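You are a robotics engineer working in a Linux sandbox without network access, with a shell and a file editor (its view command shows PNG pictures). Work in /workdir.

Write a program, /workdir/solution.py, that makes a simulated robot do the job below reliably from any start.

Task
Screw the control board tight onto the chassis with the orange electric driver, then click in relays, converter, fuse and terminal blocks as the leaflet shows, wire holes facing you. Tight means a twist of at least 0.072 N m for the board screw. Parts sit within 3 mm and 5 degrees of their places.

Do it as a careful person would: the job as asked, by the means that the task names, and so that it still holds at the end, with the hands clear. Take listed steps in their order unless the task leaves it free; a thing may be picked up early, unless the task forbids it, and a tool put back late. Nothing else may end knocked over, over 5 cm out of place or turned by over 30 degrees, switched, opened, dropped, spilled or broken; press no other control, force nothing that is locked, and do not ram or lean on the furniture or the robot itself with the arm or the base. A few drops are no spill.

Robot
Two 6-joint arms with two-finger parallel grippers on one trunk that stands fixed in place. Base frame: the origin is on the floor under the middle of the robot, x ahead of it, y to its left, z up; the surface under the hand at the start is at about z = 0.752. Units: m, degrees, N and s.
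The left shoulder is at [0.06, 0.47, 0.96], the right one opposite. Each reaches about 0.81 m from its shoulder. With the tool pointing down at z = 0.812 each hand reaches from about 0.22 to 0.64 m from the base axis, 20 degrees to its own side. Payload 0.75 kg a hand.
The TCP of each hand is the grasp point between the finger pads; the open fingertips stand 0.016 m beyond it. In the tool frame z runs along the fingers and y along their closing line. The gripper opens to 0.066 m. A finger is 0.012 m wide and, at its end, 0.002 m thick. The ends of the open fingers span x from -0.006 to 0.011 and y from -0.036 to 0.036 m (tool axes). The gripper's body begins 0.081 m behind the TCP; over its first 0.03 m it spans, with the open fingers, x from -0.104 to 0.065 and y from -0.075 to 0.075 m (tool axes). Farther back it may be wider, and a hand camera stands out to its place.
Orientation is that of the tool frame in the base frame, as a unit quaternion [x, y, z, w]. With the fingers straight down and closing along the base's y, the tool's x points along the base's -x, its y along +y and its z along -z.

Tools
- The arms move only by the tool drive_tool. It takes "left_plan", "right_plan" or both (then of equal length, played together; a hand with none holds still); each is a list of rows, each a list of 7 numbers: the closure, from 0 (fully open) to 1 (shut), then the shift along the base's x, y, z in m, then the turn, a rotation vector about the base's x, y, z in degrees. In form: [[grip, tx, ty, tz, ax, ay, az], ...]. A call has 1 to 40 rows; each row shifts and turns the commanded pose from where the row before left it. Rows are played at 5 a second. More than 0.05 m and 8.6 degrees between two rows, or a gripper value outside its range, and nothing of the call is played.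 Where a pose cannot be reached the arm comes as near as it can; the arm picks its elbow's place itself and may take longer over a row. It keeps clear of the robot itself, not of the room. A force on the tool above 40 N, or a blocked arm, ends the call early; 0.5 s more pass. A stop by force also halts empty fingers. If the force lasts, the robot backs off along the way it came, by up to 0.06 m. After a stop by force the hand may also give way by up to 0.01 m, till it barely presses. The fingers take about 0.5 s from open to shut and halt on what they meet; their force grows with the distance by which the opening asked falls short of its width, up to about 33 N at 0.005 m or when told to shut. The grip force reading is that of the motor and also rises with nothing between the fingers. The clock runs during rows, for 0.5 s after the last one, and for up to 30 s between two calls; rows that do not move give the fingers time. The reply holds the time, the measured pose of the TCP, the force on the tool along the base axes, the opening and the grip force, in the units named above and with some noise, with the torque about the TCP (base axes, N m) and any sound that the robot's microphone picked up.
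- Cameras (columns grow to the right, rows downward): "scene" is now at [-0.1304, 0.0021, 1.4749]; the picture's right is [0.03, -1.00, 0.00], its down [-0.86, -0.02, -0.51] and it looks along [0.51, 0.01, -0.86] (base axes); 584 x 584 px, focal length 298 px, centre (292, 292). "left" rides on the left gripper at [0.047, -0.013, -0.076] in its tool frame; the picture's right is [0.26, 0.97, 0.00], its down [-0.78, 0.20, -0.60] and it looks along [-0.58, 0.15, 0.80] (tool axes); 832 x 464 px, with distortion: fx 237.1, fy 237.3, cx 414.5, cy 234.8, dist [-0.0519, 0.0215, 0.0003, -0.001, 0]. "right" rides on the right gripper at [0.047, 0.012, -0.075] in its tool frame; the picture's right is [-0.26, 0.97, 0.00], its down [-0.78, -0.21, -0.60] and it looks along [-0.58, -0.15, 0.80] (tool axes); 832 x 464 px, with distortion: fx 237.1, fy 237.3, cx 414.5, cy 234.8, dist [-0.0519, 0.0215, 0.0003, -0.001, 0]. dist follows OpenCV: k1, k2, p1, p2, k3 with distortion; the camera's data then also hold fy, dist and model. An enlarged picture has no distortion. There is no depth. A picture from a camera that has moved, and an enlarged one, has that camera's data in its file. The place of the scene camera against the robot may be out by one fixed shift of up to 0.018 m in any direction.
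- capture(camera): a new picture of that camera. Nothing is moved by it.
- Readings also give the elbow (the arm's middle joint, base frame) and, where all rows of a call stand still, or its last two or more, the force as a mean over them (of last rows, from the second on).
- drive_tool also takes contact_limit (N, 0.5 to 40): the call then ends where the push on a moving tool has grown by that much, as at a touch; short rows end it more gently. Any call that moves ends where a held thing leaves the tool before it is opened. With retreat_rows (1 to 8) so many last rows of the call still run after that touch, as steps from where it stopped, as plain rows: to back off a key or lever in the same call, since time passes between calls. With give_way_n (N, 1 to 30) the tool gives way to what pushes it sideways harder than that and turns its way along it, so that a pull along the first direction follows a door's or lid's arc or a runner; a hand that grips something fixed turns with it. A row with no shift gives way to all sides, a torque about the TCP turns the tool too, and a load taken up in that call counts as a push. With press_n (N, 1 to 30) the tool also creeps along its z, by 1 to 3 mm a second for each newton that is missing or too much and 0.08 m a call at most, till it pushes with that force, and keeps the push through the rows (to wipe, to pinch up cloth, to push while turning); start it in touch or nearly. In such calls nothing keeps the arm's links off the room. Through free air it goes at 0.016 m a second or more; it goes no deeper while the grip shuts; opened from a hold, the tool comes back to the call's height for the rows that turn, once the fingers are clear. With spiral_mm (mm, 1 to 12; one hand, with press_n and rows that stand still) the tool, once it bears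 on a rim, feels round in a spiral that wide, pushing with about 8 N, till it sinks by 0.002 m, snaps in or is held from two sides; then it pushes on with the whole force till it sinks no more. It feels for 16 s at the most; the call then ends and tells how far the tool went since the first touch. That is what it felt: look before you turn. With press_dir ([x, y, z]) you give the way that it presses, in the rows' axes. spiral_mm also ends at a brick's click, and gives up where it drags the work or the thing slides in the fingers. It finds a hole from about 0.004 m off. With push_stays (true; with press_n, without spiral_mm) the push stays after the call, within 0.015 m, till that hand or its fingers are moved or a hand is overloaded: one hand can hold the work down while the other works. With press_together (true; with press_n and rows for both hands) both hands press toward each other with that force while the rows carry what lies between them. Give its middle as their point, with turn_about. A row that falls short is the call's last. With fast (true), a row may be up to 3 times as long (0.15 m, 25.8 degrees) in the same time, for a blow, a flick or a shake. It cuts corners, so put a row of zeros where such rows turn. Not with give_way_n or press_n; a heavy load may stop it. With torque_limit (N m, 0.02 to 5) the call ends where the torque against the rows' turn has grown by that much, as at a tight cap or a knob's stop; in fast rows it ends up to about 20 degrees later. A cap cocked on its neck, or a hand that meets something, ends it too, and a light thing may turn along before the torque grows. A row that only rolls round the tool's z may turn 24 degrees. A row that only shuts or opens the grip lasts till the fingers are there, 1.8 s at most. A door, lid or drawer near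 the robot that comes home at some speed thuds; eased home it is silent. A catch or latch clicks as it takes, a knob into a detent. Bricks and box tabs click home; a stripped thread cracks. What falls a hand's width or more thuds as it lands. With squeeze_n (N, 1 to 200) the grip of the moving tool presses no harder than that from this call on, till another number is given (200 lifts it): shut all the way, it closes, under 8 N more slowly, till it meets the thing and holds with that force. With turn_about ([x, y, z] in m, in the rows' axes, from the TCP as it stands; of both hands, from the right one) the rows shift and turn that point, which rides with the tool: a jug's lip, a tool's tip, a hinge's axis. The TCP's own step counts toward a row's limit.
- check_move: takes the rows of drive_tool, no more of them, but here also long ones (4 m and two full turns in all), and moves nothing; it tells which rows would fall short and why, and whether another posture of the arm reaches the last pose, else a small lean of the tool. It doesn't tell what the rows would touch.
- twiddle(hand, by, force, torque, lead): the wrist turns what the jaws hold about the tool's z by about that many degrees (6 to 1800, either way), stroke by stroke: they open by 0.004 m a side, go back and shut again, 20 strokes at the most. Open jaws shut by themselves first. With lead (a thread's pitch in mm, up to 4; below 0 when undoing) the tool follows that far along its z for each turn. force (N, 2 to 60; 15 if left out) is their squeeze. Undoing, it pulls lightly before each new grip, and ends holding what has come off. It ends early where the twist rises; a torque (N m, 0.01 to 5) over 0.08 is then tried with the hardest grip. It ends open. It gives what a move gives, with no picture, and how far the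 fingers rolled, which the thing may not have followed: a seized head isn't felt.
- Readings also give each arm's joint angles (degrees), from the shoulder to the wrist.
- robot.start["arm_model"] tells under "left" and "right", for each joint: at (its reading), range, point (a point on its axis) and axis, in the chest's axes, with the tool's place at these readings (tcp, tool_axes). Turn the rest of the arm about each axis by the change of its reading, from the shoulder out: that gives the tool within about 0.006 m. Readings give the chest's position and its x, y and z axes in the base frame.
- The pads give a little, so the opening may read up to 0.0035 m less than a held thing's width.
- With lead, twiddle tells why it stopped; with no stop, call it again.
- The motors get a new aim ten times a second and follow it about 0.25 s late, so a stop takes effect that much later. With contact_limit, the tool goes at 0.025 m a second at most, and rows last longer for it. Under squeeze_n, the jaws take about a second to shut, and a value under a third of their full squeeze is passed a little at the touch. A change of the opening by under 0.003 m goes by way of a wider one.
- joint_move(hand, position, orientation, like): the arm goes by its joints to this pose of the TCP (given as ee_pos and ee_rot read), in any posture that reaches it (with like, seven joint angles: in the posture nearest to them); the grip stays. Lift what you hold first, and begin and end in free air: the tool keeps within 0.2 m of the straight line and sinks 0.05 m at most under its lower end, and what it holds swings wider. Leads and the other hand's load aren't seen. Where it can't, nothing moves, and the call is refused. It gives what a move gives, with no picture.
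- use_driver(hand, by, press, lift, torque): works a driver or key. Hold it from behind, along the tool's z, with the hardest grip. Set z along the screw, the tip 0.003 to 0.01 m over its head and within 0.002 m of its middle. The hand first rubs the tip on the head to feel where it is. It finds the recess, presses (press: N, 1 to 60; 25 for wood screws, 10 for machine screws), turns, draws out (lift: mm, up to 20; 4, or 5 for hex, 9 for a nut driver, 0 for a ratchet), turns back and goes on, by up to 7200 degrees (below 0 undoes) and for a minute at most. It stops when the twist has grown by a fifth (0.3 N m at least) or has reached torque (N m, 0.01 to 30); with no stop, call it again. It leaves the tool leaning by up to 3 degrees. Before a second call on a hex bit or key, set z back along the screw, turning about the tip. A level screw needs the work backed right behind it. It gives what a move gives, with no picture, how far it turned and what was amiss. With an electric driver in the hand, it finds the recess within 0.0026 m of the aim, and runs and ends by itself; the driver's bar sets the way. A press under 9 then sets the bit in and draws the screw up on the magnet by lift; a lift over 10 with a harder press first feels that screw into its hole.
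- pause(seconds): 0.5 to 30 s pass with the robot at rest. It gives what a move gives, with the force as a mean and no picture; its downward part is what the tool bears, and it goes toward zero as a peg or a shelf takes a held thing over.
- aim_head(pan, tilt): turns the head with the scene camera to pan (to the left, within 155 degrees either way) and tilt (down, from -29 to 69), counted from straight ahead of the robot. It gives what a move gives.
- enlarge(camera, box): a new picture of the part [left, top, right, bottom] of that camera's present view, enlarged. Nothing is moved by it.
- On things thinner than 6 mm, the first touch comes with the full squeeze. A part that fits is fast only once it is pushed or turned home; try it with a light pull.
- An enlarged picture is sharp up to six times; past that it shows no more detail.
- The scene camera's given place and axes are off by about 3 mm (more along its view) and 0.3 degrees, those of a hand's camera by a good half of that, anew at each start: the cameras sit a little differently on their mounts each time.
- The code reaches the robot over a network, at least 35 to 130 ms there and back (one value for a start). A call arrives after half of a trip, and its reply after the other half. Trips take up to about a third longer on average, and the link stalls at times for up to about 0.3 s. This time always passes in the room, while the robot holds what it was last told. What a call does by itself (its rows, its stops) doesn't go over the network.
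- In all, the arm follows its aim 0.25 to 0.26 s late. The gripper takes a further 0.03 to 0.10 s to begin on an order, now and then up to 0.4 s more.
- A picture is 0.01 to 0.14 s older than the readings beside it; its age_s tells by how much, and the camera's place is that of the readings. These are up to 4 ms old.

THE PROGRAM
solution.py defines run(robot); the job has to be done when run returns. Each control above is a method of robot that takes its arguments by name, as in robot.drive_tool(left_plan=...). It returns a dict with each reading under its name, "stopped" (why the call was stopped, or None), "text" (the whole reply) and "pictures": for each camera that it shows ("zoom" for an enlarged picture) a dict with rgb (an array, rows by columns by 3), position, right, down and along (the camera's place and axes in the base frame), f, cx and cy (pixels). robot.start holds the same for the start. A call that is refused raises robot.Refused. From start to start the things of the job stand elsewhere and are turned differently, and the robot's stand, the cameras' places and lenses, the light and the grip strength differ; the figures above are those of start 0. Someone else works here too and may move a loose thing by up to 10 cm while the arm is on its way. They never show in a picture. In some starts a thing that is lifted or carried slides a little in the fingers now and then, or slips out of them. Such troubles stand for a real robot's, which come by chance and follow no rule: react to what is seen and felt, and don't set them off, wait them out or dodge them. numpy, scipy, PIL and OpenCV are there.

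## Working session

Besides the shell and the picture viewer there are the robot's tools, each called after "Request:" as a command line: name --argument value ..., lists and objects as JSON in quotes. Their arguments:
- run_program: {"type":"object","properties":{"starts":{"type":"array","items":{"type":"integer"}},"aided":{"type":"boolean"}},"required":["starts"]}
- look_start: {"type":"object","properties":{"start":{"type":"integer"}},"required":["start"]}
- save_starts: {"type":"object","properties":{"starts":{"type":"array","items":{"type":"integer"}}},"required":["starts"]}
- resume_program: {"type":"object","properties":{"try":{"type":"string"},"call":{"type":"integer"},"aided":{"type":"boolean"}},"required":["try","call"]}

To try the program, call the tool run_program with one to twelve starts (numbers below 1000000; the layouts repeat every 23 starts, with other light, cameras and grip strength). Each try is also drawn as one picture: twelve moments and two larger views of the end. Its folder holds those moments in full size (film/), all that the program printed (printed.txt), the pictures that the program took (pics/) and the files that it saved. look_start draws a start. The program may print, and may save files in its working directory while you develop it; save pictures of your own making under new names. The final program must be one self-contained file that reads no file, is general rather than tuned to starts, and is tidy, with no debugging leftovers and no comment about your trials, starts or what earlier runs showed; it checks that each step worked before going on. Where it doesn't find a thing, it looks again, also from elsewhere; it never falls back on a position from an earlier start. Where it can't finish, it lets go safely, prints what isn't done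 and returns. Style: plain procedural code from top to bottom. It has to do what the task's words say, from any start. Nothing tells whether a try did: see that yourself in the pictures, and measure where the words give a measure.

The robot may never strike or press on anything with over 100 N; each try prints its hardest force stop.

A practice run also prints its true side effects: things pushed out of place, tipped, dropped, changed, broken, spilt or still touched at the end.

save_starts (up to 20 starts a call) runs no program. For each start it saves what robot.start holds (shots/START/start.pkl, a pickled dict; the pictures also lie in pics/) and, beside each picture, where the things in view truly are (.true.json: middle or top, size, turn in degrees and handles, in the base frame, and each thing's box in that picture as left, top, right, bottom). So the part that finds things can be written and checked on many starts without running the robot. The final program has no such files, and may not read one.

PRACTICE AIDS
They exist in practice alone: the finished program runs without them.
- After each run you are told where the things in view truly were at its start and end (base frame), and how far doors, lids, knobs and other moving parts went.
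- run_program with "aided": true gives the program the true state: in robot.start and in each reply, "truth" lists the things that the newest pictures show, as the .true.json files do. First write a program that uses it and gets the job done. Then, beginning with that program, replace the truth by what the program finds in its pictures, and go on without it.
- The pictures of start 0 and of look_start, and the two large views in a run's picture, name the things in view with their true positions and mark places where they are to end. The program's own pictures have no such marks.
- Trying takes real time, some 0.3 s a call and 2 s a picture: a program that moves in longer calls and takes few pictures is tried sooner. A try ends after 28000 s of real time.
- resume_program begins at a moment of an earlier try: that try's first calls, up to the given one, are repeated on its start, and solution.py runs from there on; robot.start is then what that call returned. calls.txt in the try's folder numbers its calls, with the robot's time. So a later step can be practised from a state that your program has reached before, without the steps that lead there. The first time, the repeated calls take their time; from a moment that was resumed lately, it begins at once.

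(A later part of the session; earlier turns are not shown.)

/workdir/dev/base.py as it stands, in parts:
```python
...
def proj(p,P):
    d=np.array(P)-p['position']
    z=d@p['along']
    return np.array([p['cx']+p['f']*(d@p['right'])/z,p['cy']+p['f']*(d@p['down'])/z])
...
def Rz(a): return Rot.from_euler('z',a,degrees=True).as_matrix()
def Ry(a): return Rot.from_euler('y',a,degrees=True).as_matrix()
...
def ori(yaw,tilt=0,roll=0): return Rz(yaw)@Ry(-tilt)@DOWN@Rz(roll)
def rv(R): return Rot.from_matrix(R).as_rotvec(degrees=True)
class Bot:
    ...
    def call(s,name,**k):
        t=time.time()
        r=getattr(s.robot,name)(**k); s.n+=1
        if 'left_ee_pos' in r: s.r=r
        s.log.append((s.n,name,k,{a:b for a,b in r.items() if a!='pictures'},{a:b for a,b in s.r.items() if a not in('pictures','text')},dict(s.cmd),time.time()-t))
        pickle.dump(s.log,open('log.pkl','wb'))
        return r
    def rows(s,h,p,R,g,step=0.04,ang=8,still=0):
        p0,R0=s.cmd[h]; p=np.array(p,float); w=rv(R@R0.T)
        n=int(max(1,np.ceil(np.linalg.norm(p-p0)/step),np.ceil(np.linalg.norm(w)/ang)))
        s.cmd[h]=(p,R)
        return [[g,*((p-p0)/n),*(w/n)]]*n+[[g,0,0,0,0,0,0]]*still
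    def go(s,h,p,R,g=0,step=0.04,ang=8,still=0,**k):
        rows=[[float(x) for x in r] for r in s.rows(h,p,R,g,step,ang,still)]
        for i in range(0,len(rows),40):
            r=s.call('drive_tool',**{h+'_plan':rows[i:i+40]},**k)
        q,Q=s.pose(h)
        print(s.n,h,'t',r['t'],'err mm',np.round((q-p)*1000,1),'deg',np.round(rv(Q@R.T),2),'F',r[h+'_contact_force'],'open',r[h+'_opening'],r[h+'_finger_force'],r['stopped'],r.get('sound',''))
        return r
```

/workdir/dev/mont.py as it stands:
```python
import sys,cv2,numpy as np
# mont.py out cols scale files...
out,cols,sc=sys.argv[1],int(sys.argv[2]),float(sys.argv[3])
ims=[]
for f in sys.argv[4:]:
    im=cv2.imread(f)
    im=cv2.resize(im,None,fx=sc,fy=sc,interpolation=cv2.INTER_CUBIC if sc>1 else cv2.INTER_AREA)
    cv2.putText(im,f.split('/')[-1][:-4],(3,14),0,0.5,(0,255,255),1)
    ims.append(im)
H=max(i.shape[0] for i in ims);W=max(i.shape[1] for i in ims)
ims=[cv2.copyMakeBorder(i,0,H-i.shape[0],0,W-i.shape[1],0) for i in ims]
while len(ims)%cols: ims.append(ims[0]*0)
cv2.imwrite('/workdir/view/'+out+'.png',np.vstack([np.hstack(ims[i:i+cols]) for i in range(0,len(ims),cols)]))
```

```bash
cd /workdir; R=$(ls -d runs/* | tail -1); echo $R; ls $R; cat $R/printed.txt; python3 dev/mont.py a 4 0.8 $R/pics/*zoom.png
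```

```text
runs/004_start0
calls.txt
film
film.png
log.pkl
pics
printed.txt
solution.py
/workdir/runs/004_start0 True
1 right t 2.8 err mm [-3.1  2.6  3.2] deg [ 0.8   0.11 -0.23] F [-0.5, 1.0, -1.1] open 0.0659 0.1 None 
3 left t 5.7 err mm [-1.5  2.1 -3.9] deg [ 0.34  0.11 -0.34] F [-1.5, 4.4, -1.6] open 0.0659 0.2 None 
6 left t 8.8 err mm [ 0.5 -0.6 -1.6] deg [ 1.38 -0.08 -0.16] F [0.8, 0.7, 0.3] open 0.0659 0.1 None 
8 left t 11.9 err mm [  0.   -2.2 -12.1] deg [1.26 0.34 0.11] F [0.5, -0.3, -1.8] open 0.0659 0.0 None 
9 left t 15.0 err mm [-0.9 -1.1 -2. ] deg [0.41 1.05 0.16] F [0.8, -0.6, 2.2] open 0.0659 0.2 None 
11 left t 18.1 err mm [ 0.7  1.1 -3. ] deg [1.49 1.15 0.34] F [-1.1, 1.6, -0.2] open 0.0659 0.1 None 
13 left t 18.9 err mm [ 0.5  1.1 -2.2] deg [  0.27   1.89 -89.88] F [-0.3, 2.4, -0.2] open 0.0659 0.2 None 
14 left t 21.5 err mm [ -0.9  14.2 -21.1] deg [ 15.82 -88.03 -17.86] F [2.3, -2.5, 0.6] open 0.0659 0.1 None 
16 left t 22.4 err mm [  1.8  15.2 -23.8] deg [ 20.98 -44.82  -9.51] F [1.0, -1.6, -1.0] open 0.0659 0.1 None 
18 left t 25.5 err mm [-1.4 15.7 -7.6] deg [ -7.48 -46.36 -19.6 ] F [-0.2, -0.9, 1.7] open 0.0659 0.1 None 
20 left t 28.5 err mm [-2.2 18.7 -6.7] deg [ -8.27  19.96 -45.79] F [-3.4, 2.2, -0.8] open 0.0659 0.0 None 
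21 left t 30.3 err mm [-3.3 18.  -4.2] deg [-18.83   8.41 -46.55] F [0.4, -1.3, 1.9] open 0.0659 0.1 None 
22 left t 31.5 err mm [-2.9 18.  -5.7] deg [-19.06   8.29 -46.28] F [0.4, -1.5, 1.6] open 0.0659 0.0 None 
23 left t 32.7 err mm [-3.  18.1 -6. ] deg [-19.06   8.4  -46.28] F [-0.1, -0.4, 0.6] open 0.0659 0.0 None 
24 left t 33.5 err mm [-3.8 18.3 -6.2] deg [-19.06   8.41 -46.17] F [-0.3, 0.0, 1.1] open 0.0659 0.0 None 
25 left t 34.3 err mm [-4.4 19.1 -7.8] deg [-19.07   8.53 -46.07] F [-3.1, 0.5, -0.8] open 0.0659 0.0 None 
26 left t 35.1 err mm [-4.6 18.8 -8.7] deg [-19.07   8.53 -46.07] F [-3.0, 2.7, -0.3] open 0.0659 0.0 None 
27 left t 35.9 err mm [-4.9 19.  -8.8] deg [-19.07   8.53 -46.07] F [-3.0, 2.2, 0.3] open 0.0659 0.1 None 
28 left t 36.6 err mm [-5.  18.7 -8.6] deg [-19.07   8.53 -46.07] F [-2.8, 2.5, 0.4] open 0.0659 0.0 None 
29 left t 37.4 err mm [-5.2 18.8 -9.1] deg [-19.05   8.52 -45.91] F [-3.1, 2.5, -0.3] open 0.0659 0.1 None 
30 left t 38.2 err mm [-3.7 18.7 -9.3] deg [-19.19   8.53 -45.95] F [-2.7, 1.0, 0.3] open 0.0659 0.1 None 
31 left t 39.0 err mm [-2.7 18.7 -9.3] deg [-19.19   8.53 -45.95] F [-0.9, 0.7, 0.5] open 0.0659 0.1 None 
32 left t 39.8 err mm [-1.9 18.9 -9.6] deg [-19.05   8.64 -45.91] F [1.8, -0.8, 1.6] open 0.0659 0.0 None 
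33 left t 40.6 err mm [ -2.4  20.1 -12.1] deg [-18.94   8.88 -45.81] F [2.7, -1.0, -0.1] open 0.0659 0.1 None 
34 left t 41.4 err mm [ -2.1  20.5 -12.7] deg [-18.94   9.   -45.8 ] F [1.4, -2.4, -0.9] open 0.0659 0.1 None 
35 left t 42.2 err mm [ -1.2  20.5 -12.7] deg [-18.94   9.   -45.8 ] F [2.7, -2.1, -0.6] open 0.0659 0.0 None 
36 left t 43.0 err mm [ -1.7  21.2 -14.4] deg [-18.82   9.23 -45.7 ] F [1.9, -0.9, -1.1] open 0.0659 0.1 None 
37 left t 43.8 err mm [ -1.2  20.8 -14.3] deg [-18.82   9.23 -45.8 ] F [1.4, -1.3, -0.4] open 0.0659 0.0 None 
38 left t 44.6 err mm [ -1.4  20.  -14.5] deg [-18.82   9.35 -45.8 ] F [2.2, -1.7, -0.3] open 0.0659 0.1 None 
39 left t 45.4 err mm [ -2.7  19.7 -15.9] deg [-18.82   9.59 -45.69] F [3.2, -2.2, -0.6] open 0.0659 0.1 None 
40 left t 46.2 err mm [ -2.9  18.8 -15.9] deg [-18.82   9.59 -45.69] F [3.0, -2.2, 0.0] open 0.0659 0.1 None 
41 left t 47.0 err mm [ -3.9  18.8 -17. ] deg [-18.7    9.82 -45.8 ] F [3.2, -3.0, -0.7] open 0.0659 0.2 None 
42 left t 47.8 err mm [ -4.4  19.1 -17.8] deg [-18.7    9.94 -45.79] F [3.6, -3.3, -0.6] open 0.0659 0.1 None 
43 left t 48.5 err mm [ -4.4  18.1 -17.8] deg [-18.7    9.94 -45.79] F [3.2, -2.9, 0.0] open 0.0659 0.0 None 
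44 left t 49.3 err mm [ -4.4  19.2 -17.7] deg [-18.7    9.94 -45.79] F [2.6, -2.2, -0.6] open 0.0659 0.1 None 
45 left t 50.2 err mm [ -4.4  20.2 -17.6] deg [-18.7    9.94 -45.79] F [2.6, -2.3, -0.6] open 0.0659 0.1 None 
46 left t 51.0 err mm [ -4.4  21.2 -17.5] deg [-18.7    9.94 -45.79] F [2.7, -0.8, -1.2] open 0.0659 0.1 None 
47 left t 51.8 err mm [ -4.3  22.1 -17.3] deg [-18.7    9.94 -45.79] F [-1.4, 0.2, -0.2] open 0.0659 0.0 None 
48 left t 52.6 err mm [ -4.3  22.9 -16.9] deg [-18.7    9.94 -45.69] F [-0.4, 0.9, -0.9] open 0.0659 0.1 None 
49 left t 53.4 err mm [ -4.2  22.5 -16.2] deg [-18.7    9.71 -45.69] F [-1.4, 1.5, -1.7] open 0.0659 0.1 None 
50 left t 54.1 err mm [ -3.6  23.1 -15.4] deg [-18.82   9.59 -45.69] F [-0.7, 1.0, -0.3] open 0.0659 0.1 None 
51 left t 55.0 err mm [ -2.7  23.2 -14.5] deg [-18.82   9.35 -45.7 ] F [-1.7, 1.1, -0.7] open 0.0659 0.1 None 
52 left t 55.7 err mm [ -2.8  21.8 -14.1] deg [-18.81   9.23 -45.55] F [-1.1, 1.3, -0.5] open 0.0659 0.1 None 
53 left t 56.5 err mm [ -3.1  21.5 -15. ] deg [-18.81   9.23 -45.55] F [-0.7, 1.7, -0.8] open 0.0659 0.0 None 
54 left t 57.3 err mm [ -3.2  21.5 -15.8] deg [-18.81   9.35 -45.55] F [0.5, -0.1, -1.5] open 0.0659 0.1 None 
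55 left t 58.1 err mm [ -3.4  21.5 -16.6] deg [-18.81   9.46 -45.54] F [0.3, 0.8, -2.7] open 0.0659 0.0 None 
56 left t 58.9 err mm [ -3.9  21.9 -17.4] deg [-18.7    9.71 -45.69] F [-0.7, -0.1, -0.5] open 0.0659 0.0 None 
57 left t 59.6 err mm [ -3.8  21.5 -17.5] deg [-18.81   9.58 -45.54] F [-1.1, 1.2, -0.8] open 0.0659 0.0 None 
58 left t 60.4 err mm [ -3.7  21.4 -16.3] deg [-18.81   9.58 -45.54] F [-1.8, 1.4, -0.6] open 0.0659 0.2 None 
59 left t 61.2 err mm [ -3.6  21.3 -15.1] deg [-18.81   9.58 -45.54] F [-1.4, 0.7, -0.4] open 0.0659 0.2 None 
60 left t 62.0 err mm [ -3.6  21.3 -14. ] deg [-18.81   9.58 -45.54] F [0.1, -0.3, -0.2] open 0.0659 0.0 None 
61 left t 62.8 err mm [ -3.3  21.2 -12.9] deg [-18.81   9.46 -45.54] F [0.0, 0.5, 0.2] open 0.0659 0.0 None 
62 left t 63.6 err mm [ -2.9  20.9 -12. ] deg [-18.94   9.35 -45.58] F [0.5, 0.0, 0.2] open 0.0659 0.0 None 
63 left t 64.4 err mm [ -2.6  20.7 -11.1] deg [-18.81   9.23 -45.55] F [0.1, -0.2, -0.7] open 0.0659 0.0 None 
64 left t 65.2 err mm [ -2.3  20.5 -10.1] deg [-18.81   9.11 -45.55] F [-0.1, -0.4, 0.7] open 0.0659 0.0 None 
65 left t 66.0 err mm [-2.1 20.3 -9.2] deg [-18.93   8.99 -45.55] F [0.4, -0.8, 0.9] open 0.0659 0.0 None 
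{'stopped': None, 'text': 'left hand would fall short: row 1 (row 1: joint 2 at its end (1 is at the shoulder); short by 0.273 m and 0.0 degrees; no clear posture reaches the last pose from here)', 'left hand would fall short': 'row 1 (row 1: joint 2 at its end (1 is at the shoulder); short by 0.273 m and 0.0 degrees; no clear posture reaches the last pose from here)', 'truth': [{'name': 'control board', 'centre': [0.374, 0.239, 0.775], 'size': [0.22, 0.15, 0.03], 'yaw': -86.0, 'tilt': 0, 'foot_top_z': [0.76, 0.79]}, {'name': 'board screw', 'centre': [0.487, -0.31, 0.75], 'size': [0.009, 0.009, 0.02], 'yaw': 18.0, 'tilt': 0, 'foot_top_z': [0.74, 0.76]}, {'name': 'board screw', 'centre': [0.313, -0.168, 0.75], 'size': [0.009, 0.009, 0.02], 'yaw': 0.0, 'tilt': 0, 'foot_top_z': [0.74, 0.76]}, {'name': 'board screw', 'centre': [0.329, -0.235, 0.75], 'size': [0.009, 0.009, 0.02], 'yaw': 98.0, 'tilt': 0, 'foot_top_z': [0.74, 0.76]}, {'name': 'board screw', 'centre': [0.499, -0.431, 0.75], 'size': [0.009, 0.009, 0.02], 'yaw': 150.0, 'tilt': 0, 'foot_top_z': [0.74, 0.76]}, {'name': 'blue relay', 'centre': [0.425, 0.432, 0.757], 'size': [0.021, 0.028, 0.035], 'yaw': 49.0, 'tilt': 0, 'foot_top_z': [0.74, 0.775]}, {'name': 'yellow relay', 'centre': [0.588, 0.327, 0.761], 'size': [0.021, 0.028, 0.035], 'yaw': -63.0, 'tilt': 0, 'foot_top_z': [0.744, 0.779]}, {'name': 'blue relay', 'centre': [0.273, -0.005, 0.757], 'size': [0.021, 0.028, 0.035], 'yaw': 63.0, 'tilt': 0, 'foot_top_z': [0.74, 0.775]}, {'name': 'white converter', 'centre': [0.594, 0.108, 0.749], 'size': [0.04, 0.025, 0.018], 'yaw': 131.0, 'tilt': 0, 'foot_top_z': [0.74, 0.758]}, {'name': 'red fuse carrier', 'centre': [0.702, 0.248, 0.753], 'size': [0.028, 0.012, 0.026], 'yaw': -32.0, 'tilt': 0, 'foot_top_z': [0.74, 0.766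]}, {'name': 'grey terminal block', 'centre': [0.561, -0.081, 0.751], 'size': [0.026, 0.014, 0.022], 'yaw': -171.0, 'tilt': 0, 'foot_top_z': [0.74, 0.762]}, {'name': 'green terminal block', 'centre': [0.376, -0.221, 0.751], 'size': [0.04, 0.014, 0.022], 'yaw': 4.0, 'tilt': 0, 'foot_top_z': [0.74, 0.762]}, {'name': 'orange terminal block', 'centre': [0.589, -0.192, 0.751], 'size': [0.02, 0.014, 0.022], 'yaw': -65.0, 'tilt': 0, 'foot_top_z': [0.74, 0.762]}, {'name': 'control chassis', 'centre': [0.43, -0.05, 0.765], 'size': [0.25, 0.17, 0.027], 'yaw': -90.0, 'tilt': 0, 'foot_top_z': [0.752, 0.779]}, {'name': 'relay tray', 'centre': [0.55, 0.295, 0.744], 'size': [0.26, 0.125, 0.009], 'yaw': -89.0, 'tilt': 0, 'foot_top_z': [0.74, 0.749]}, {'name': 'leaflet', 'centre': [0.768, -0.014, 0.873], 'size': [0.42, 0.193, 0.265], 'yaw': -80.0, 'tilt': 0, 'foot_top_z': [0.74, 1.005]}], 'pictures': {}}
[('drive_tool', 1.47), ('aim_head', 0.52), ('drive_tool', 0.75), ('capture', 1.02), ('enlarge', 0.56), ('drive_tool', 1.74), ('enlarge', 0.6), ('drive_tool', 1.36), ('drive_tool', 1.45), ('enlarge', 0.62), ('drive_tool', 1.57), ('enlarge', 0.88), ('drive_tool', 0.47), ('drive_tool', 1.5), ('enlarge', 0.7), ('drive_tool', 0.42), ('enlarge', 0.62), ('drive_tool', 1.26), ('enlarge', 0.81), ('drive_tool', 1.97), ('drive_tool', 0.85), ('drive_tool', 0.6), ('drive_tool', 0.63), ('drive_tool', 0.34), ('drive_tool', 0.35), ('drive_tool', 0.43), ('drive_tool', 0.33), ('drive_tool', 0.44), ('drive_tool', 0.63), ('drive_tool', 0.34), ('drive_tool', 0.31), ('drive_tool', 0.39), ('drive_tool', 0.36), ('drive_tool', 0.33), ('drive_tool', 0.32), ('drive_tool', 0.5), ('drive_tool', 0.33), ('drive_tool', 0.31), ('drive_tool', 0.3), ('drive_tool', 0.31), ('drive_tool', 0.36), ('drive_tool', 0.34), ('drive_tool',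 0.66), ('drive_tool', 0.43), ('drive_tool', 0.61), ('drive_tool', 0.53), ('drive_tool', 0.57), ('drive_tool', 0.47), ('drive_tool', 0.47), ('drive_tool', 0.5), ('drive_tool', 0.44), ('drive_tool', 0.39), ('drive_tool', 0.3), ('drive_tool', 0.31), ('drive_tool', 0.5), ('drive_tool', 0.37), ('drive_tool', 0.53), ('drive_tool', 0.41), ('drive_tool', 0.46), ('drive_tool', 0.46), ('drive_tool', 0.44), ('drive_tool', 0.42), ('drive_tool', 0.39), ('drive_tool', 0.52), ('drive_tool', 0.36), ('check_move', 0.12)]
40.27839374542236
```

View /workdir/view/a.png

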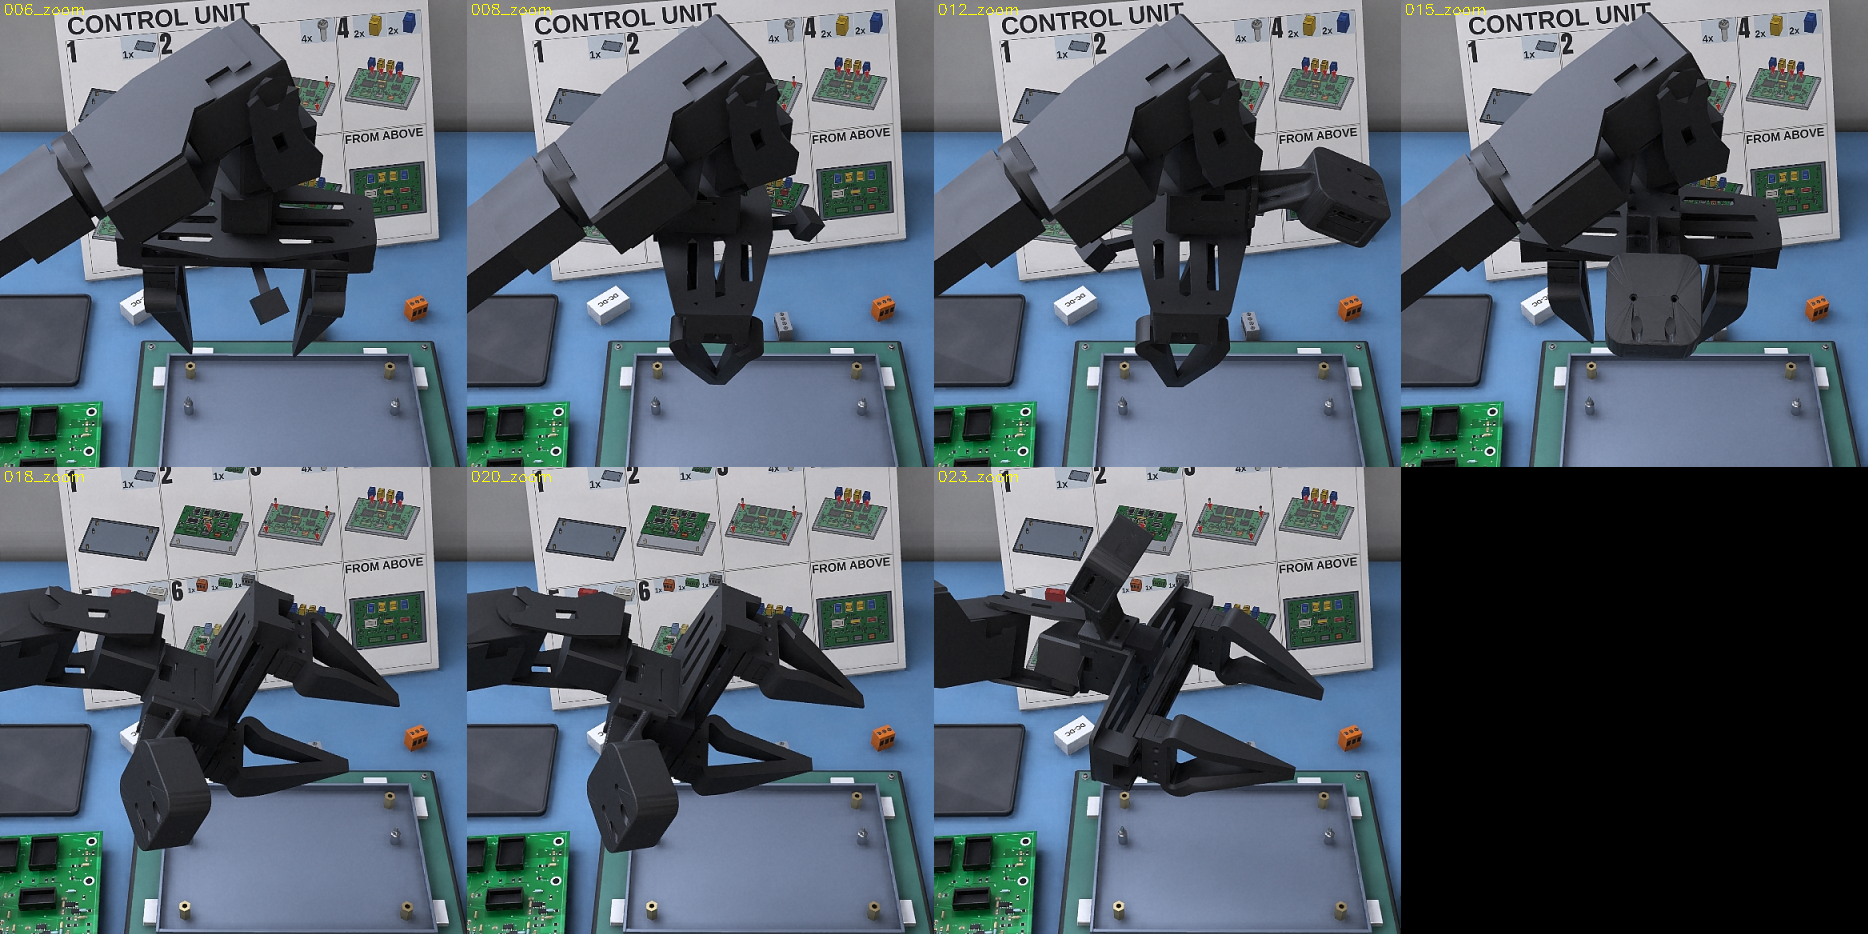

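```bash
cd /workdir; cat > dev/kin.py <<'E'
SIDE={'left':1.0,'right':-1.0}
L1=np.hypot(0.3,0.06);A1=np.degrees(np.arctan2(0.06,0.3));L2=0.3;L3=0.19975
def shoulder(h): return np.array([0.06,0.47*SIDE[h],0.96])
# internal q: heading, shoulder, elbow, forearm roll, wrist pitch, wrist roll (right-handed)
def fk(h,q):
    Ra=Rz(q[0]); Rf=Ra@Ry(q[1]+q[2])
    w=shoulder(h)+Ra@Ry(q[1])@[0.06,0,0.3]+Rf@[0,0,L2]
    R=Rf@Rz(q[3])@Ry(q[4])@Rz(q[5])
    return w+R[:,2]*L3,R
def ik(h,p,R,near=None):
    w=np.array(p)-R[:,2]*L3-shoulder(h); d=np.linalg.norm(w)
    if d>L1+L2: return None
    q0=np.degrees(np.arctan2(w[1],w[0]))
    e=np.arccos((d*d-L1*L1-L2*L2)/(2*L1*L2))
    a=np.arctan2(np.hypot(w[0],w[1]),w[2])-np.arctan2(L2*np.sin(e),L1+L2*np.cos(e))
    q1=np.degrees(a)-A1;q2=np.degrees(e)+A1
    M=(Rz(q0)@Ry(q1+q2)).T@R
    q4=np.degrees(np.arccos(np.clip(M[2,2],-1,1)));q3=np.degrees(np.arctan2(M[1,2],M[0,2]));q5=np.degrees(np.arctan2(M[2,1],-M[2,0]))
    wrap=lambda a:(a+180)%360-180
    c=[np.array([q0,q1,q2,q3,q4,q5]),np.array([q0,q1,q2,wrap(q3+180),-q4,wrap(q5+180)])]
    if near is None: return c[0]
    return min(c,key=lambda q:np.abs(q-near).sum())
def sgn(h): return np.array([-SIDE[h],1,1,-SIDE[h],1,-SIDE[h]])
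def readq(r,h): return np.delete(np.array(r[h+'_joint angles']),2)*sgn(h)
def like(h,q): return [float(x) for x in np.insert(q*sgn(h),2,0)]
def jac(h,q):
    p,R=fk(h,q);J=np.zeros((6,6))
    for i in range(6):
        d=np.zeros(6);d[i]=1e-3;p2,R2=fk(h,q+d)
        J[:3,i]=(p2-p)/np.radians(1e-3);J[3:,i]=rv(R2@R.T)/1e-3
    return J
def fineq(r,h):
    q=readq(r,h);p,R=fk(h,q);J=jac(h,q)
    e=np.r_[(np.array(r[h+'_ee_pos'])-p)/1e-4,np.radians(rv(Rot.from_quat(r[h+'_ee_rot']).as_matrix()@R.T))/6e-4,np.zeros(6)]
    A=np.vstack([J[:3]/1e-4,J[3:]/6e-4,np.eye(6)/5e-4])
    return q+np.degrees(np.linalg.lstsq(A,e,rcond=None)[0])
E
cat dev/kin.py >> dev/base.py
cat > /tmp/a.py <<'E'
import sys;sys.path.insert(0,'/workdir/dev')
from base import *
L=pickle.load(open('/workdir/runs/004_start0/log.pkl','rb'))
for l in L[:22:2]:
    r=l[4]
    for h in ['left']:
        p,R=fk(h,readq(r,h));print(readq(r,h),np.round((p-r[h+'_ee_pos'])*1000,1),np.round(rv(R@Rot.from_quat(r[h+'_ee_rot']).as_matrix().T),2))
E=[]
for s in range(23):
    r=pickle.load(open(f'/workdir/shots/{s}/start.pkl','rb'))
    for h in ['left','right']:
        p,R=fk(h,readq(r,h));E.append(np.r_[R.T@(p-r[h+'_ee_pos'])*1000,rv(R@Rot.from_quat(r[h+'_ee_rot']).as_matrix().T)])
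        p,R=fk(h,fineq(r,h)); c=r['pictures'][h]
        if s<4: print(h,R.T@(c['position']-p),(R.T@np.array([c['right'],c['down'],c['along']]).T).T.ravel())
E=np.array(E);print(E.mean(0),E.std(0))
E
python3 /tmp/a.py
cat > dev/e2.py <<'E'
def run(robot):
    sys.stdout=open('out.txt','w')
    b=Bot(robot)
    Q={'left':ik('left',[0.42,0.14,0.86],ori(-20,10)),'right':ik('right',[0.40,-0.22,0.88],ori(30,0))}
    def jm(h,q):
        p,R=fk(h,q)
        r=b.call('joint_move',hand=h,position=p.tolist(),orientation=Rot.from_matrix(R).as_quat().tolist(),like=like(h,q))
        b.cmd[h]=(p,R); print('jm',r['t'],h,fineq(r,h)-q,r['stopped'])
    for h in Q: jm(h,Q[h])
    def both():
        r=b.call('drive_tool',**{h+'_plan':[[float(x) for x in b.rows(h,*fk(h,Q[h]),0)[0]]] for h in Q})
    for j in range(6):
        for d in [.25]*8+[-.25]*12+[.5]*2:
            for h in Q: Q[h][j]+=d*(1 if j<3 else 1.6)
            both()
    for i in range(3): b.call('pause',seconds=3)
    for d in (0.3,0.3,0.3,0,-1,-1):
        Q['left'][1]+=d
        try: jm('left',Q['left'])
        except robot.Refused as e: print(e)
    sys.stdout.flush()
E
cat dev/base.py dev/e2.py > solution.py
```

```text
[-49.6   2.5  82.   -0.2  96.4 -49.4] [ 0.1 -0.6  0.1] [-0.02  0.16 -0.11]
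[-63.   41.9  28.1  -0.  110.4 -62.6] [ 0.1 -0.3 -0. ] [ 0.01  0.07 -0.06]
[-63.   41.9  28.1  -0.  110.4 -62.6] [ 0.1 -0.3 -0. ] [ 0.01  0.07 -0.06]
[ -63.2   48.1   15.7    0.8  117.3 -152.6] [ 0.1 -0.2  0. ] [-0.07 -0.05 -0.08]
[-62.8  46.2  19.6  -0.8 115.1  26.7] [ 0.3 -0.2 -0.4] [0.07 0.   0.  ]
[-62.7  48.7  14.8  -0.3 118.2 116.9] [ 0.4 -0.3  0.1] [-0.1  -0.13 -0.08]
[-62.7  48.9  14.4  -0.3 118.5 117.1] [ 0.5 -0.  -0.7] [ 0.1   0.03 -0.05]
[-55.1  15.6  90.  -74.6  34.8 175.5] [ 1.  -0.5 -0. ] [ 0.02 -0.09  0.13]
[-55.1  15.5  90.1 -73.   34.1 175.2] [ 0.7 -0.1  0.2] [-0.06 -0.03  0.14]
[-48.4  25.9  85.3 -99.9  63.6 114.9] [ 0.5 -0.5 -0.7] [0.12 0.05 0.04]
[-38.3  33.7  78.5 -20.8  72.4  16.1] [ 0.3 -0.3 -0.5] [-0.01  0.02 -0.21]
left [ 0.0478 -0.0118 -0.0752] [ 0.2564  0.9665 -0.0011 -0.7761  0.2052 -0.5964 -0.5762  0.1538  0.8027]
right [ 0.0477  0.0124 -0.0755] [-0.257   0.9665 -0.001  -0.7757 -0.2069 -0.5964 -0.5765 -0.1524  0.8027]
left [ 0.0483 -0.0119 -0.0751] [ 0.2569  0.9664  0.0003 -0.7752  0.2062 -0.5971 -0.5771  0.1532  0.8022]
right [ 0.0476  0.0129 -0.0754] [-0.2559  0.9666 -0.0005 -0.7753 -0.2056 -0.5972 -0.5774 -0.1524  0.8021]
left [ 0.0472 -0.0132 -0.0748] [ 0.2542  0.9672  0.0004 -0.7744  0.2038 -0.5991 -0.5795  0.1521  0.8007]
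right [ 0.0472  0.0122 -0.0755] [-0.2581  0.9661 -0.0011 -0.7736 -0.2074 -0.5988 -0.5787 -0.1538  0.8009]
left [ 0.0467 -0.0117 -0.0752] [ 0.2569  0.9664 -0.0003 -0.7758  0.2062 -0.5963 -0.5763  0.1535  0.8027]
right [ 0.0473  0.0125 -0.0756] [-0.2561  0.9667 -0.0009 -0.7758 -0.2062 -0.5965 -0.5768 -0.1521  0.8026]
[-0.2161 -0.0182  0.0568  0.0091  0.0583 -0.0033] [0.2537 0.3597 0.2751 0.0457 0.0587 0.0683]
```

Request:
run_program --starts '[0,4]' --aided true

```text
start 0: the program ran to its end; ended at 123 s after 143 calls; force stops 0; side effects: none; picture: runs/005_start0/film.png
truly, at the start (base frame, m): control board middle [0.374, 0.239, 0.775], turned -86.0 degrees; board screw middle [0.487, -0.31, 0.75], turned 18.0 degrees; board screw middle [0.313, -0.168, 0.75], turned 0.0 degrees; board screw middle [0.329, -0.235, 0.75], turned 98.0 degrees; board screw middle [0.499, -0.431, 0.75], turned 150.0 degrees; blue relay middle [0.425, 0.432, 0.757], turned 49.0 degrees; yellow relay middle [0.588, 0.327, 0.761], turned -63.0 degrees; yellow relay middle [0.499, 0.501, 0.757], turned -95.0 degrees; blue relay middle [0.273, -0.005, 0.757], turned 63.0 degrees; white converter middle [0.594, 0.108, 0.749], turned 131.0 degrees; red fuse carrier middle [0.702, 0.248, 0.753], turned -32.0 degrees; grey terminal block middle [0.561, -0.081, 0.751], turned -171.0 degrees; green terminal block middle [0.376, -0.221, 0.751], turned 4.0 degrees; orange terminal block middle [0.589, -0.192, 0.751], turned -65.0 degrees; control chassis middle [0.43, -0.05, 0.765], turned -90.0 degrees; electric cross screwdriver middle [0.574, -0.338, 0.899], turned -90.0 degrees
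truly, at the end (base frame, m): control board middle [0.374, 0.239, 0.775], turned -86.0 degrees; board screw middle [0.487, -0.31, 0.75], turned 18.0 degrees; board screw middle [0.313, -0.168, 0.75], turned 0.0 degrees; board screw middle [0.329, -0.235, 0.75], turned 98.0 degrees; board screw middle [0.499, -0.431, 0.75], turned 150.0 degrees; blue relay middle [0.425, 0.432, 0.757], turned 49.0 degrees; yellow relay middle [0.588, 0.327, 0.761], turned -63.0 degrees; yellow relay middle [0.499, 0.501, 0.757], turned -95.0 degrees; blue relay middle [0.273, -0.005, 0.757], turned 63.0 degrees; white converter middle [0.594, 0.108, 0.749], turned 131.0 degrees; red fuse carrier middle [0.702, 0.248, 0.753], turned -32.0 degrees; grey terminal block middle [0.561, -0.081, 0.751], turned -171.0 degrees; green terminal block middle [0.376, -0.221, 0.751], turned 4.0 degrees; orange terminal block middle [0.589, -0.192, 0.751], turned -65.0 degrees; terminal tray middle [0.415, -0.37, 0.744], turned -90.0 degrees; control chassis middle [0.43, -0.05, 0.765], turned -90.0 degrees

start 4: the program ran to its end; ended at 121 s after 143 calls; force stops 0; side effects: none; picture: runs/005_start4/film.png
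truly, at the start (base frame, m): control board middle [0.348, 0.289, 0.775], turned -86.0 degrees; board screw middle [0.575, -0.228, 0.75], turned -52.0 degrees; board screw middle [0.418, -0.474, 0.754], turned 157.0 degrees; board screw middle [0.369, -0.25, 0.75], turned 88.0 degrees; board screw middle [0.565, -0.146, 0.75], turned -111.0 degrees; blue relay middle [0.633, -0.008, 0.757], turned -93.0 degrees; yellow relay middle [0.278, 0.001, 0.757], turned 96.0 degrees; yellow relay middle [0.563, 0.228, 0.761], turned 74.0 degrees; blue relay middle [0.287, 0.124, 0.757], turned -35.0 degrees; white converter middle [0.646, 0.23, 0.749], turned -21.0 degrees; red fuse carrier middle [0.514, 0.288, 0.757], turned 160.0 degrees; grey terminal block middle [0.389, -0.519, 0.751], turned -77.0 degrees; green terminal block middle [0.294, -0.188, 0.751], turned -7.0 degrees; orange terminal block middle [0.476, -0.52, 0.751], turned -64.0 degrees; control chassis middle [0.43, -0.05, 0.765], turned -90.0 degrees; electric cross screwdriver middle [0.574, -0.338, 0.899], turned -90.0 degrees
truly, at the end (base frame, m): control board middle [0.348, 0.289, 0.775], turned -86.0 degrees; board screw middle [0.575, -0.228, 0.75], turned -52.0 degrees; board screw middle [0.418, -0.474, 0.754], turned 157.0 degrees; board screw middle [0.369, -0.25, 0.75], turned 88.0 degrees; board screw middle [0.565, -0.146, 0.75], turned -111.0 degrees; blue relay middle [0.633, -0.008, 0.757], turned -93.0 degrees; yellow relay middle [0.278, 0.001, 0.757], turned 96.0 degrees; yellow relay middle [0.563, 0.228, 0.761], turned 74.0 degrees; blue relay middle [0.287, 0.124, 0.757], turned -35.0 degrees; white converter middle [0.646, 0.23, 0.749], turned -21.0 degrees; red fuse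 carrier middle [0.514, 0.288, 0.757], turned 160.0 degrees; grey terminal block middle [0.389, -0.519, 0.751], turned -77.0 degrees; green terminal block middle [0.294, -0.188, 0.751], turned -7.0 degrees; orange terminal block middle [0.476, -0.52, 0.751], turned -64.0 degrees; terminal tray middle [0.415, -0.37, 0.744], turned -90.0 degrees; way bar (green end pushed in: it drives in; red: o middle [0.569, -0.338, 0.848], slid to 0.005 (shut -0.005, open 0.005)
truly, parts that move: way bar (green end pushed in: it drives in; red: o slides from -5 (shut) to 5 (open) mm: 5 at the start, 5 to 5 on the way, 5 at the end
```

```bash
cd /workdir; ls runs; cat runs/*/out.txt; python3 -c "import matplotlib" 
```

```text
003_start0
004_start0
005_start0
005_start4
jm 1.6 left [-0.1176  0.2794 -0.0413 -0.1225  0.4015  0.0579] None
jm 3.0 right [ 0.2372  0.2953 -0.0132 -0.1861  0.2612  0.4961] None
jm 119.3 left [ 0.0077  0.5943  0.558  -0.016   0.0926 -0.0505] None
jm 120.1 left [ 0.0134  0.3312  0.5156 -0.0127  0.0897 -0.0489] None
jm 121.0 left [-0.0011  0.4404  0.4513 -0.0014  0.0732 -0.0613] None
jm 121.7 left [-0.0074  0.4438  0.4447 -0.0037  0.0703 -0.0632] None
jm 122.5 left [ 0.0054  1.4299  0.4713  0.0007  0.082  -0.0595] None
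jm 123.4 left [-0.0096  2.0294  0.4659 -0.0011  0.0775 -0.0592] None
jm 1.6 left [ 0.0036  0.3685 -0.2675 -0.2532  0.6049 -0.1094] None
jm 3.0 right [ 0.0613  0.2731 -0.0229  0.0022  0.1428  0.2693] None
jm 117.0 left [-0.0039  0.6115  0.4693 -0.0118  0.304  -0.0511] None
jm 117.8 left [-0.0111  0.3104  0.4492 -0.0015  0.1539 -0.0587] None
jm 118.6 left [-0.0266  0.2328  0.4314 -0.02    0.1552 -0.0636] None
jm 119.3 left [-0.0328  0.2362  0.4248 -0.0223  0.1524 -0.0654] None
jm 120.1 left [-0.0374  1.282   0.3642 -0.0159  0.3761 -0.0653] None
jm 120.9 left [-0.0312  2.0989  0.3699 -0.0317  0.1933 -0.1651] NoneTraceback (most recent call last):
  File "<string>", line 1, in <module>
    import matplotlib
ModuleNotFoundError: No module named 'matplotlib'
```

```bash
cd /workdir; cat > /tmp/a.py <<'E'
import sys;sys.path.insert(0,'/workdir/dev')
from base import *
np.set_printoptions(precision=2,suppress=True,linewidth=250)
for run,hs in [('005_start0',['left','right']),('005_start4',['left'])]:
  L=pickle.load(open(f'/workdir/runs/{run}/log.pkl','rb'))
  for h in hs:
    D=[];T=[];Q=[]
    for l in L[2:2+132]:
        r=l[4];q=fineq(r,h);qc=ik(h,*l[5][h],q)
        D.append(q-qc);Q.append(q);T.append(jac(h,q).T@np.r_[r[h+'_contact_force'],r[h+'_ft_torque']])
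    D=np.array(D);T=np.array(T)
    print(run,h,Q[0])
    for j in range(6):
        a=np.polyfit(np.radians(D[:,j]),T[:,j],1)
        print(j,D[22*j:22*j+22,j],'kp',a,'res %.2f'%np.std(T[:,j]-np.polyval(a,np.radians(D[:,j]))))
    print('pause',[fineq(l[4],h)-ik(h,*l[5][h],q) for l in L[133:137]])
E
python3 /tmp/a.py
```

```text
005_start0 left [-44.02  27.87  90.63   5.02  53.1  -26.93]
0 [-0.09 -0.25 -0.19 -0.1  -0.19 -0.2  -0.19 -0.16  0.11  0.18  0.15  0.25  0.22  0.29  0.21  0.19  0.17  0.17  0.23  0.09 -0.12 -0.21] kp [21.34  0.01] res 0.25
1 [0.38 0.24 0.38 0.23 0.38 0.2  0.55 0.42 0.68 0.93 1.2  1.42 1.64 1.9  2.06 2.01 1.98 2.13 2.13 2.29 1.59 1.08] kp [21.44 -0.35] res 0.33
2 [ 0.08 -0.06 -0.25  0.05 -0.1  -0.03 -0.08  0.02  0.28  0.53  0.69  0.77  0.62  0.72  0.69  0.42  0.67  0.76  0.75  0.62  0.14  0.23] kp [55.45 -0.25] res 0.47
3 [-0.15 -0.25 -0.43 -0.02  0.2  -0.27 -0.   -0.42 -0.02 -0.02  0.1  -0.15  0.3  -0.02  0.4   0.08 -0.25  0.2  -0.08  0.3  -0.51 -0.12] kp [ 2.1  -0.01] res 0.08
4 [ 0.5   0.38  0.17 -0.23 -0.51 -0.3  -0.2  -0.39  0.2   0.6   0.29  0.69  0.48  0.85  0.55  0.08  0.48  0.57  0.58  0.87 -0.13 -0.03] kp [32.52 -0.08] res 0.21
5 [-0.38 -0.35 -0.48 -0.35 -0.58 -0.37 -0.25 -0.44  0.22 -0.08  0.22  0.25  0.13  0.    0.03  0.04 -0.06  0.29  0.24  0.26 -0.26 -0.09] kp [-0.12 -0.  ] res 0.02
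pause [array([-0.03,  0.99,  0.41,  0.07, -0.22, -0.09]), array([-0.01,  0.96,  0.51,  0.01, -0.31, -0.07]), array([-0.01,  0.97,  0.53,  0.01, -0.31, -0.07]), array([-0.01,  0.92,  0.61,  0.01, -0.34, -0.07])]
005_start0 right [36.56 20.05 98.73 -0.15 61.7   6.44]
0 [-0.02 -0.21 -0.22 -0.26 -0.1  -0.12 -0.18 -0.24  0.01  0.17  0.12  0.29  0.15  0.17  0.07  0.1   0.09  0.13  0.12  0.06 -0.32 -0.2 ] kp [9.36 0.02] res 0.23
1 [0.29 0.29 0.07 0.3  0.15 0.27 0.2  0.04 0.36 0.62 0.9  1.15 1.4  1.63 1.71 1.81 1.83 1.91 1.83 1.91 1.39 0.89] kp [27.32 -0.36] res 0.27
2 [ 0.1  -0.13  0.1  -0.02  0.15 -0.09 -0.02 -0.14  0.12  0.39  0.34  0.45  0.3   0.37  0.42  0.16  0.35  0.59  0.18  0.48  0.09 -0.08] kp [65.56 -0.29] res 0.41
3 [-0.41 -0.34 -0.29 -0.21 -0.13 -0.06 -0.11 -0.04 -0.11  0.24  0.09  0.5   0.03  0.43 -0.02  0.38 -0.01  0.39  0.29  0.25 -0.1  -0.42] kp [ 6.46 -0.  ] res 0.10
4 [ 0.01 -0.16 -0.39 -0.16 -0.38 -0.16 -0.19 -0.15  0.53  0.32  0.14  0.54  0.23  0.04  0.22 -0.24  0.1   0.11  0.05  0.39 -0.05 -0.45] kp [23.31 -0.03] res 0.22
5 [-0.31 -0.7  -0.23 -0.61 -0.14 -0.49 -0.49 -0.5  -0.    0.19  0.07  0.18  0.4   0.17  0.58  0.32  0.09  0.49  0.2   0.6  -0.17 -0.1 ] kp [ 0.26 -0.  ] res 0.02
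pause [array([-0.04,  0.79,  0.26,  0.  , -0.1 , -0.1 ]), array([-0.03,  0.79,  0.26, -0.01, -0.1 , -0.03]), array([-0.03,  0.79,  0.26, -0.01, -0.1 , -0.03]), array([-0.03,  0.79,  0.26, -0.01, -0.1 , -0.03])]
005_start4 left [-44.07  27.95  90.45   4.89  53.22 -26.86]
0 [-0.14 -0.21 -0.19 -0.1  -0.16 -0.03 -0.01 -0.02  0.22  0.35  0.42  0.2   0.37  0.26  0.32  0.31  0.29  0.27  0.31  0.29 -0.18 -0.13] kp [26.55 -0.03] res 0.23
1 [0.28 0.15 0.42 0.22 0.45 0.22 0.13 0.18 0.57 0.8  1.08 1.34 1.57 1.82 2.06 1.95 1.95 2.02 1.88 2.04 1.48 0.99] kp [23.45 -0.42] res 0.31
2 [ 0.01 -0.19 -0.09 -0.28 -0.08 -0.23  0.16 -0.09  0.2   0.44  0.68  0.92  0.98  0.55  0.68  0.86  0.51  0.63  0.7   0.55  0.12 -0.07] kp [77.5  -0.35] res 0.44
3 [-0.14 -0.51 -0.42 -0.28 -0.33 -0.42 -0.44 -0.34  0.29  0.23  0.19  0.19  0.17  0.17  0.2   0.28 -0.22  0.17  0.14  0.17 -0.56 -0.24] kp [0.72 0.  ] res 0.08
4 [-0.15 -0.13 -0.05 -0.04 -0.14 -0.33  0.06 -0.01  0.31  0.71  0.48  0.56  0.08  0.47  0.02  0.42  0.38  0.69  0.34  0.71  0.01 -0.38] kp [19.12 -0.07] res 0.25
5 [-0.37 -0.26 -0.46 -0.73 -0.13 -0.05  0.23 -0.17  0.25  0.37  0.41  0.47  0.55  0.77  0.37  0.56  0.78  0.35  0.43  0.55  0.33 -0.47] kp [0.72 0.  ] res 0.02
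pause [array([-0.01,  0.98,  0.17,  0.16,  0.21, -0.47]), array([-0.01,  0.95,  0.32,  0.08, -0.1 , -0.08]), array([-0.01,  0.93,  0.42,  0.05, -0.12, -0.07]), array([-0.01,  0.93,  0.46,  0.05, -0.11, -0.08])]
```

```bash
cd /workdir; cat >> dev/base.py <<'E'
def jmove(b,h,q):
    p,R=fk(h,q)
    r=b.call('joint_move',hand=h,position=p.tolist(),orientation=Rot.from_matrix(R).as_quat().tolist(),like=like(h,q))
    b.cmd[h]=(p,R); return r
def zoom_at(b,cam,p,P,z):
    u,v=proj(p,P);W,H=(584,584) if cam=='scene' else (832,464)
    w,h=W/z/2,H/z/2
    u=np.clip(u,w,W-w);v=np.clip(v,h,H-h)
    return b.call('enlarge',camera=cam,box=[float(u-w),float(v-h),float(u+w),float(v+h)])['pictures']['zoom']
E
cat > dev/e3.py <<'E'
def run(robot):
    sys.stdout=open('out.txt','w',buffering=1)
    b=Bot(robot)
    park={h:ik(h,[0.28,0.62*SIDE[h],1.1],ori(0)) for h in SIDE}
    for h in SIDE: jmove(b,h,park[h])
    b.call('aim_head',pan=0,tilt=50)
    r=b.call('capture',camera='scene');p=r['pictures']['scene']
    T={t['name']:np.array(t['centre']) for t in r['truth']}
    C=T['control chassis'];B=T['control board']
    for P in (C,B):
        for d in (-0.07,0.07): zoom_at(b,'scene',p,P+[0,d,0],6)
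    zoom_at(b,'scene',p,C+[0.144,-0.3,0.09],6)
    for h in SIDE:
        for g in (0,0.5,1):
            b.go(h,*b.cmd[h],g,still=2)
            b.call('enlarge',camera=h,box=[0,0,832,464])
        b.go(h,*b.cmd[h],0,still=2)
    b.call('enlarge',camera='left',box=[300,100,500,300])
    b.call('enlarge',camera='left',box=[300,100,400,300])
    rng=np.random.default_rng(1)
    for h,P in (('right',C),('left',C),('left',B)):
        n=0
        while n<14:
            t=P+[rng.uniform(-.08,.06),rng.uniform(-.1,.1),0];t[2]=rng.uniform(0.86,0.93)
            R=ori(rng.uniform(-180,180),rng.uniform(-30,30))
            q=ik(h,t,R)
            if q is None or q[2]<25 or q[4]<20 or q[4]>120 or abs(q[5])>160 or q[1]>68 or abs(q[3])>90: continue
            try: jmove(b,h,q)
            except robot.Refused as e: print(e);continue
            n+=1
            b.call('pause',seconds=0.5)
            b.call('enlarge',camera=h,box=[0,0,832,464])
        jmove(b,h,park[h])
    sys.stdout.flush()
E
cat dev/base.py dev/e3.py > solution.py
```

```text
(no output)
```

Request:
run_program --starts '[0,18]' --aided true

```text
start 0: the program crashed; ended at 6 s after 4 calls; force stops 0; side effects: none; picture: runs/006_start0/film.png
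truly, at the start (base frame, m): control board middle [0.374, 0.239, 0.775], turned -86.0 degrees; board screw middle [0.487, -0.31, 0.75], turned 18.0 degrees; board screw middle [0.313, -0.168, 0.75], turned 0.0 degrees; board screw middle [0.329, -0.235, 0.75], turned 98.0 degrees; board screw middle [0.499, -0.431, 0.75], turned 150.0 degrees; blue relay middle [0.425, 0.432, 0.757], turned 49.0 degrees; yellow relay middle [0.588, 0.327, 0.761], turned -63.0 degrees; yellow relay middle [0.499, 0.501, 0.757], turned -95.0 degrees; blue relay middle [0.273, -0.005, 0.757], turned 63.0 degrees; white converter middle [0.594, 0.108, 0.749], turned 131.0 degrees; red fuse carrier middle [0.702, 0.248, 0.753], turned -32.0 degrees; grey terminal block middle [0.561, -0.081, 0.751], turned -171.0 degrees; green terminal block middle [0.376, -0.221, 0.751], turned 4.0 degrees; orange terminal block middle [0.589, -0.192, 0.751], turned -65.0 degrees; control chassis middle [0.43, -0.05, 0.765], turned -90.0 degrees; electric cross screwdriver middle [0.574, -0.338, 0.899], turned -90.0 degrees
truly, at the end (base frame, m): control board middle [0.374, 0.239, 0.775], turned -86.0 degrees; board screw middle [0.487, -0.31, 0.75], turned 18.0 degrees; board screw middle [0.313, -0.168, 0.75], turned 0.0 degrees; board screw middle [0.329, -0.235, 0.75], turned 98.0 degrees; board screw middle [0.499, -0.431, 0.75], turned 150.0 degrees; blue relay middle [0.425, 0.432, 0.757], turned 49.0 degrees; yellow relay middle [0.588, 0.327, 0.761], turned -63.0 degrees; yellow relay middle [0.499, 0.501, 0.757], turned -95.0 degrees; blue relay middle [0.273, -0.005, 0.757], turned 63.0 degrees; white converter middle [0.594, 0.108, 0.749], turned 131.0 degrees; red fuse carrier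 middle [0.702, 0.248, 0.753], turned -32.0 degrees; grey terminal block middle [0.561, -0.081, 0.751], turned -171.0 degrees; green terminal block middle [0.376, -0.221, 0.751], turned 4.0 degrees; orange terminal block middle [0.589, -0.192, 0.751], turned -65.0 degrees; cross screwdriver middle [0.575, -0.424, 0.841], turned -90.0 degrees
Traceback (most recent call last):
  File "solution.py", line 92, in run
    C=T['control chassis'];B=T['control board']
      ~^^^^^^^^^^^^^^^^^^^
KeyError: 'control chassis'

start 18: the program crashed; ended at 6 s after 4 calls; force stops 0; side effects: none; picture: runs/006_start18/film.png
truly, at the start (base frame, m): control board middle [0.357, 0.31, 0.775], turned -78.0 degrees; board screw middle [0.455, -0.438, 0.75], turned -149.0 degrees; board screw middle [0.539, -0.178, 0.75], turned 35.0 degrees; board screw middle [0.48, -0.265, 0.75], turned 180.0 degrees; board screw middle [0.299, -0.399, 0.75], turned -24.0 degrees; blue relay middle [0.273, 0.139, 0.757], turned 0.0 degrees; yellow relay middle [0.566, 0.247, 0.761], turned 24.0 degrees; yellow relay middle [0.594, 0.503, 0.757], turned 14.0 degrees; blue relay middle [0.707, 0.292, 0.757], turned -68.0 degrees; white converter middle [0.582, 0.092, 0.749], turned -163.0 degrees; red fuse carrier middle [0.609, -0.008, 0.753], turned -74.0 degrees; grey terminal block middle [0.498, -0.33, 0.751], turned -60.0 degrees; green terminal block middle [0.573, -0.104, 0.751], turned 68.0 degrees; orange terminal block middle [0.503, -0.409, 0.751], turned 66.0 degrees; control chassis middle [0.43, 0.0, 0.765], turned -90.0 degrees; electric cross screwdriver middle [0.574, -0.288, 0.899], turned -90.0 degrees
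truly, at the end (base frame, m): control board middle [0.357, 0.31, 0.775], turned -78.0 degrees; board screw middle [0.539, -0.178, 0.75], turned 35.0 degrees; board screw middle [0.48, -0.265, 0.75], turned 180.0 degrees; board screw middle [0.299, -0.399, 0.75], turned -24.0 degrees; blue relay middle [0.273, 0.139, 0.757], turned 0.0 degrees; yellow relay middle [0.566, 0.247, 0.761], turned 24.0 degrees; yellow relay middle [0.594, 0.503, 0.757], turned 14.0 degrees; blue relay middle [0.707, 0.292, 0.757], turned -68.0 degrees; white converter middle [0.582, 0.092, 0.749], turned -163.0 degrees; red fuse carrier middle [0.609, -0.008, 0.753], turned -74.0 degrees; grey terminal block middle [0.498, -0.33, 0.751], turned -60.0 degrees; green terminal block middle [0.573, -0.104, 0.751], turned 68.0 degrees; orange terminal block middle [0.503, -0.409, 0.751], turned 66.0 degrees; cross screwdriver middle [0.575, -0.374, 0.841], turned -90.0 degrees
Traceback (most recent call last):
  File "solution.py", line 92, in run
    C=T['control chassis'];B=T['control board']
      ~^^^^^^^^^^^^^^^^^^^
KeyError: 'control chassis'
```

```bash
cd /workdir; cat runs/006*/out.txt; P=runs/006_start0/pics; ls $P | grep png | tr '\n' ' '; for f in $(ls $P/*zoom.json | sed -n '6p;12,13p'); do cat $f; echo; python3 -c "import cv2;print(cv2.imread('${f%.json}.png').shape)"; done; python3 dev/mont.py a 3 0.75 $(ls $P/*zoom.png | sed -n '6,8p;14,16p;42,47p')
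```

```text
000_left.png 000_right.png 000_scene.png 005_scene.png ls: cannot access 'runs/006_start0/pics/*zoom.json': No such file or directory
ls: cannot access 'runs/006_start0/pics/*zoom.png': No such file or directory
Traceback (most recent call last):
  File "/workdir/dev/mont.py", line 10, in <module>
    H=max(i.shape[0] for i in ims);W=max(i.shape[1] for i in ims)
ValueError: max() iterable argument is empty
```

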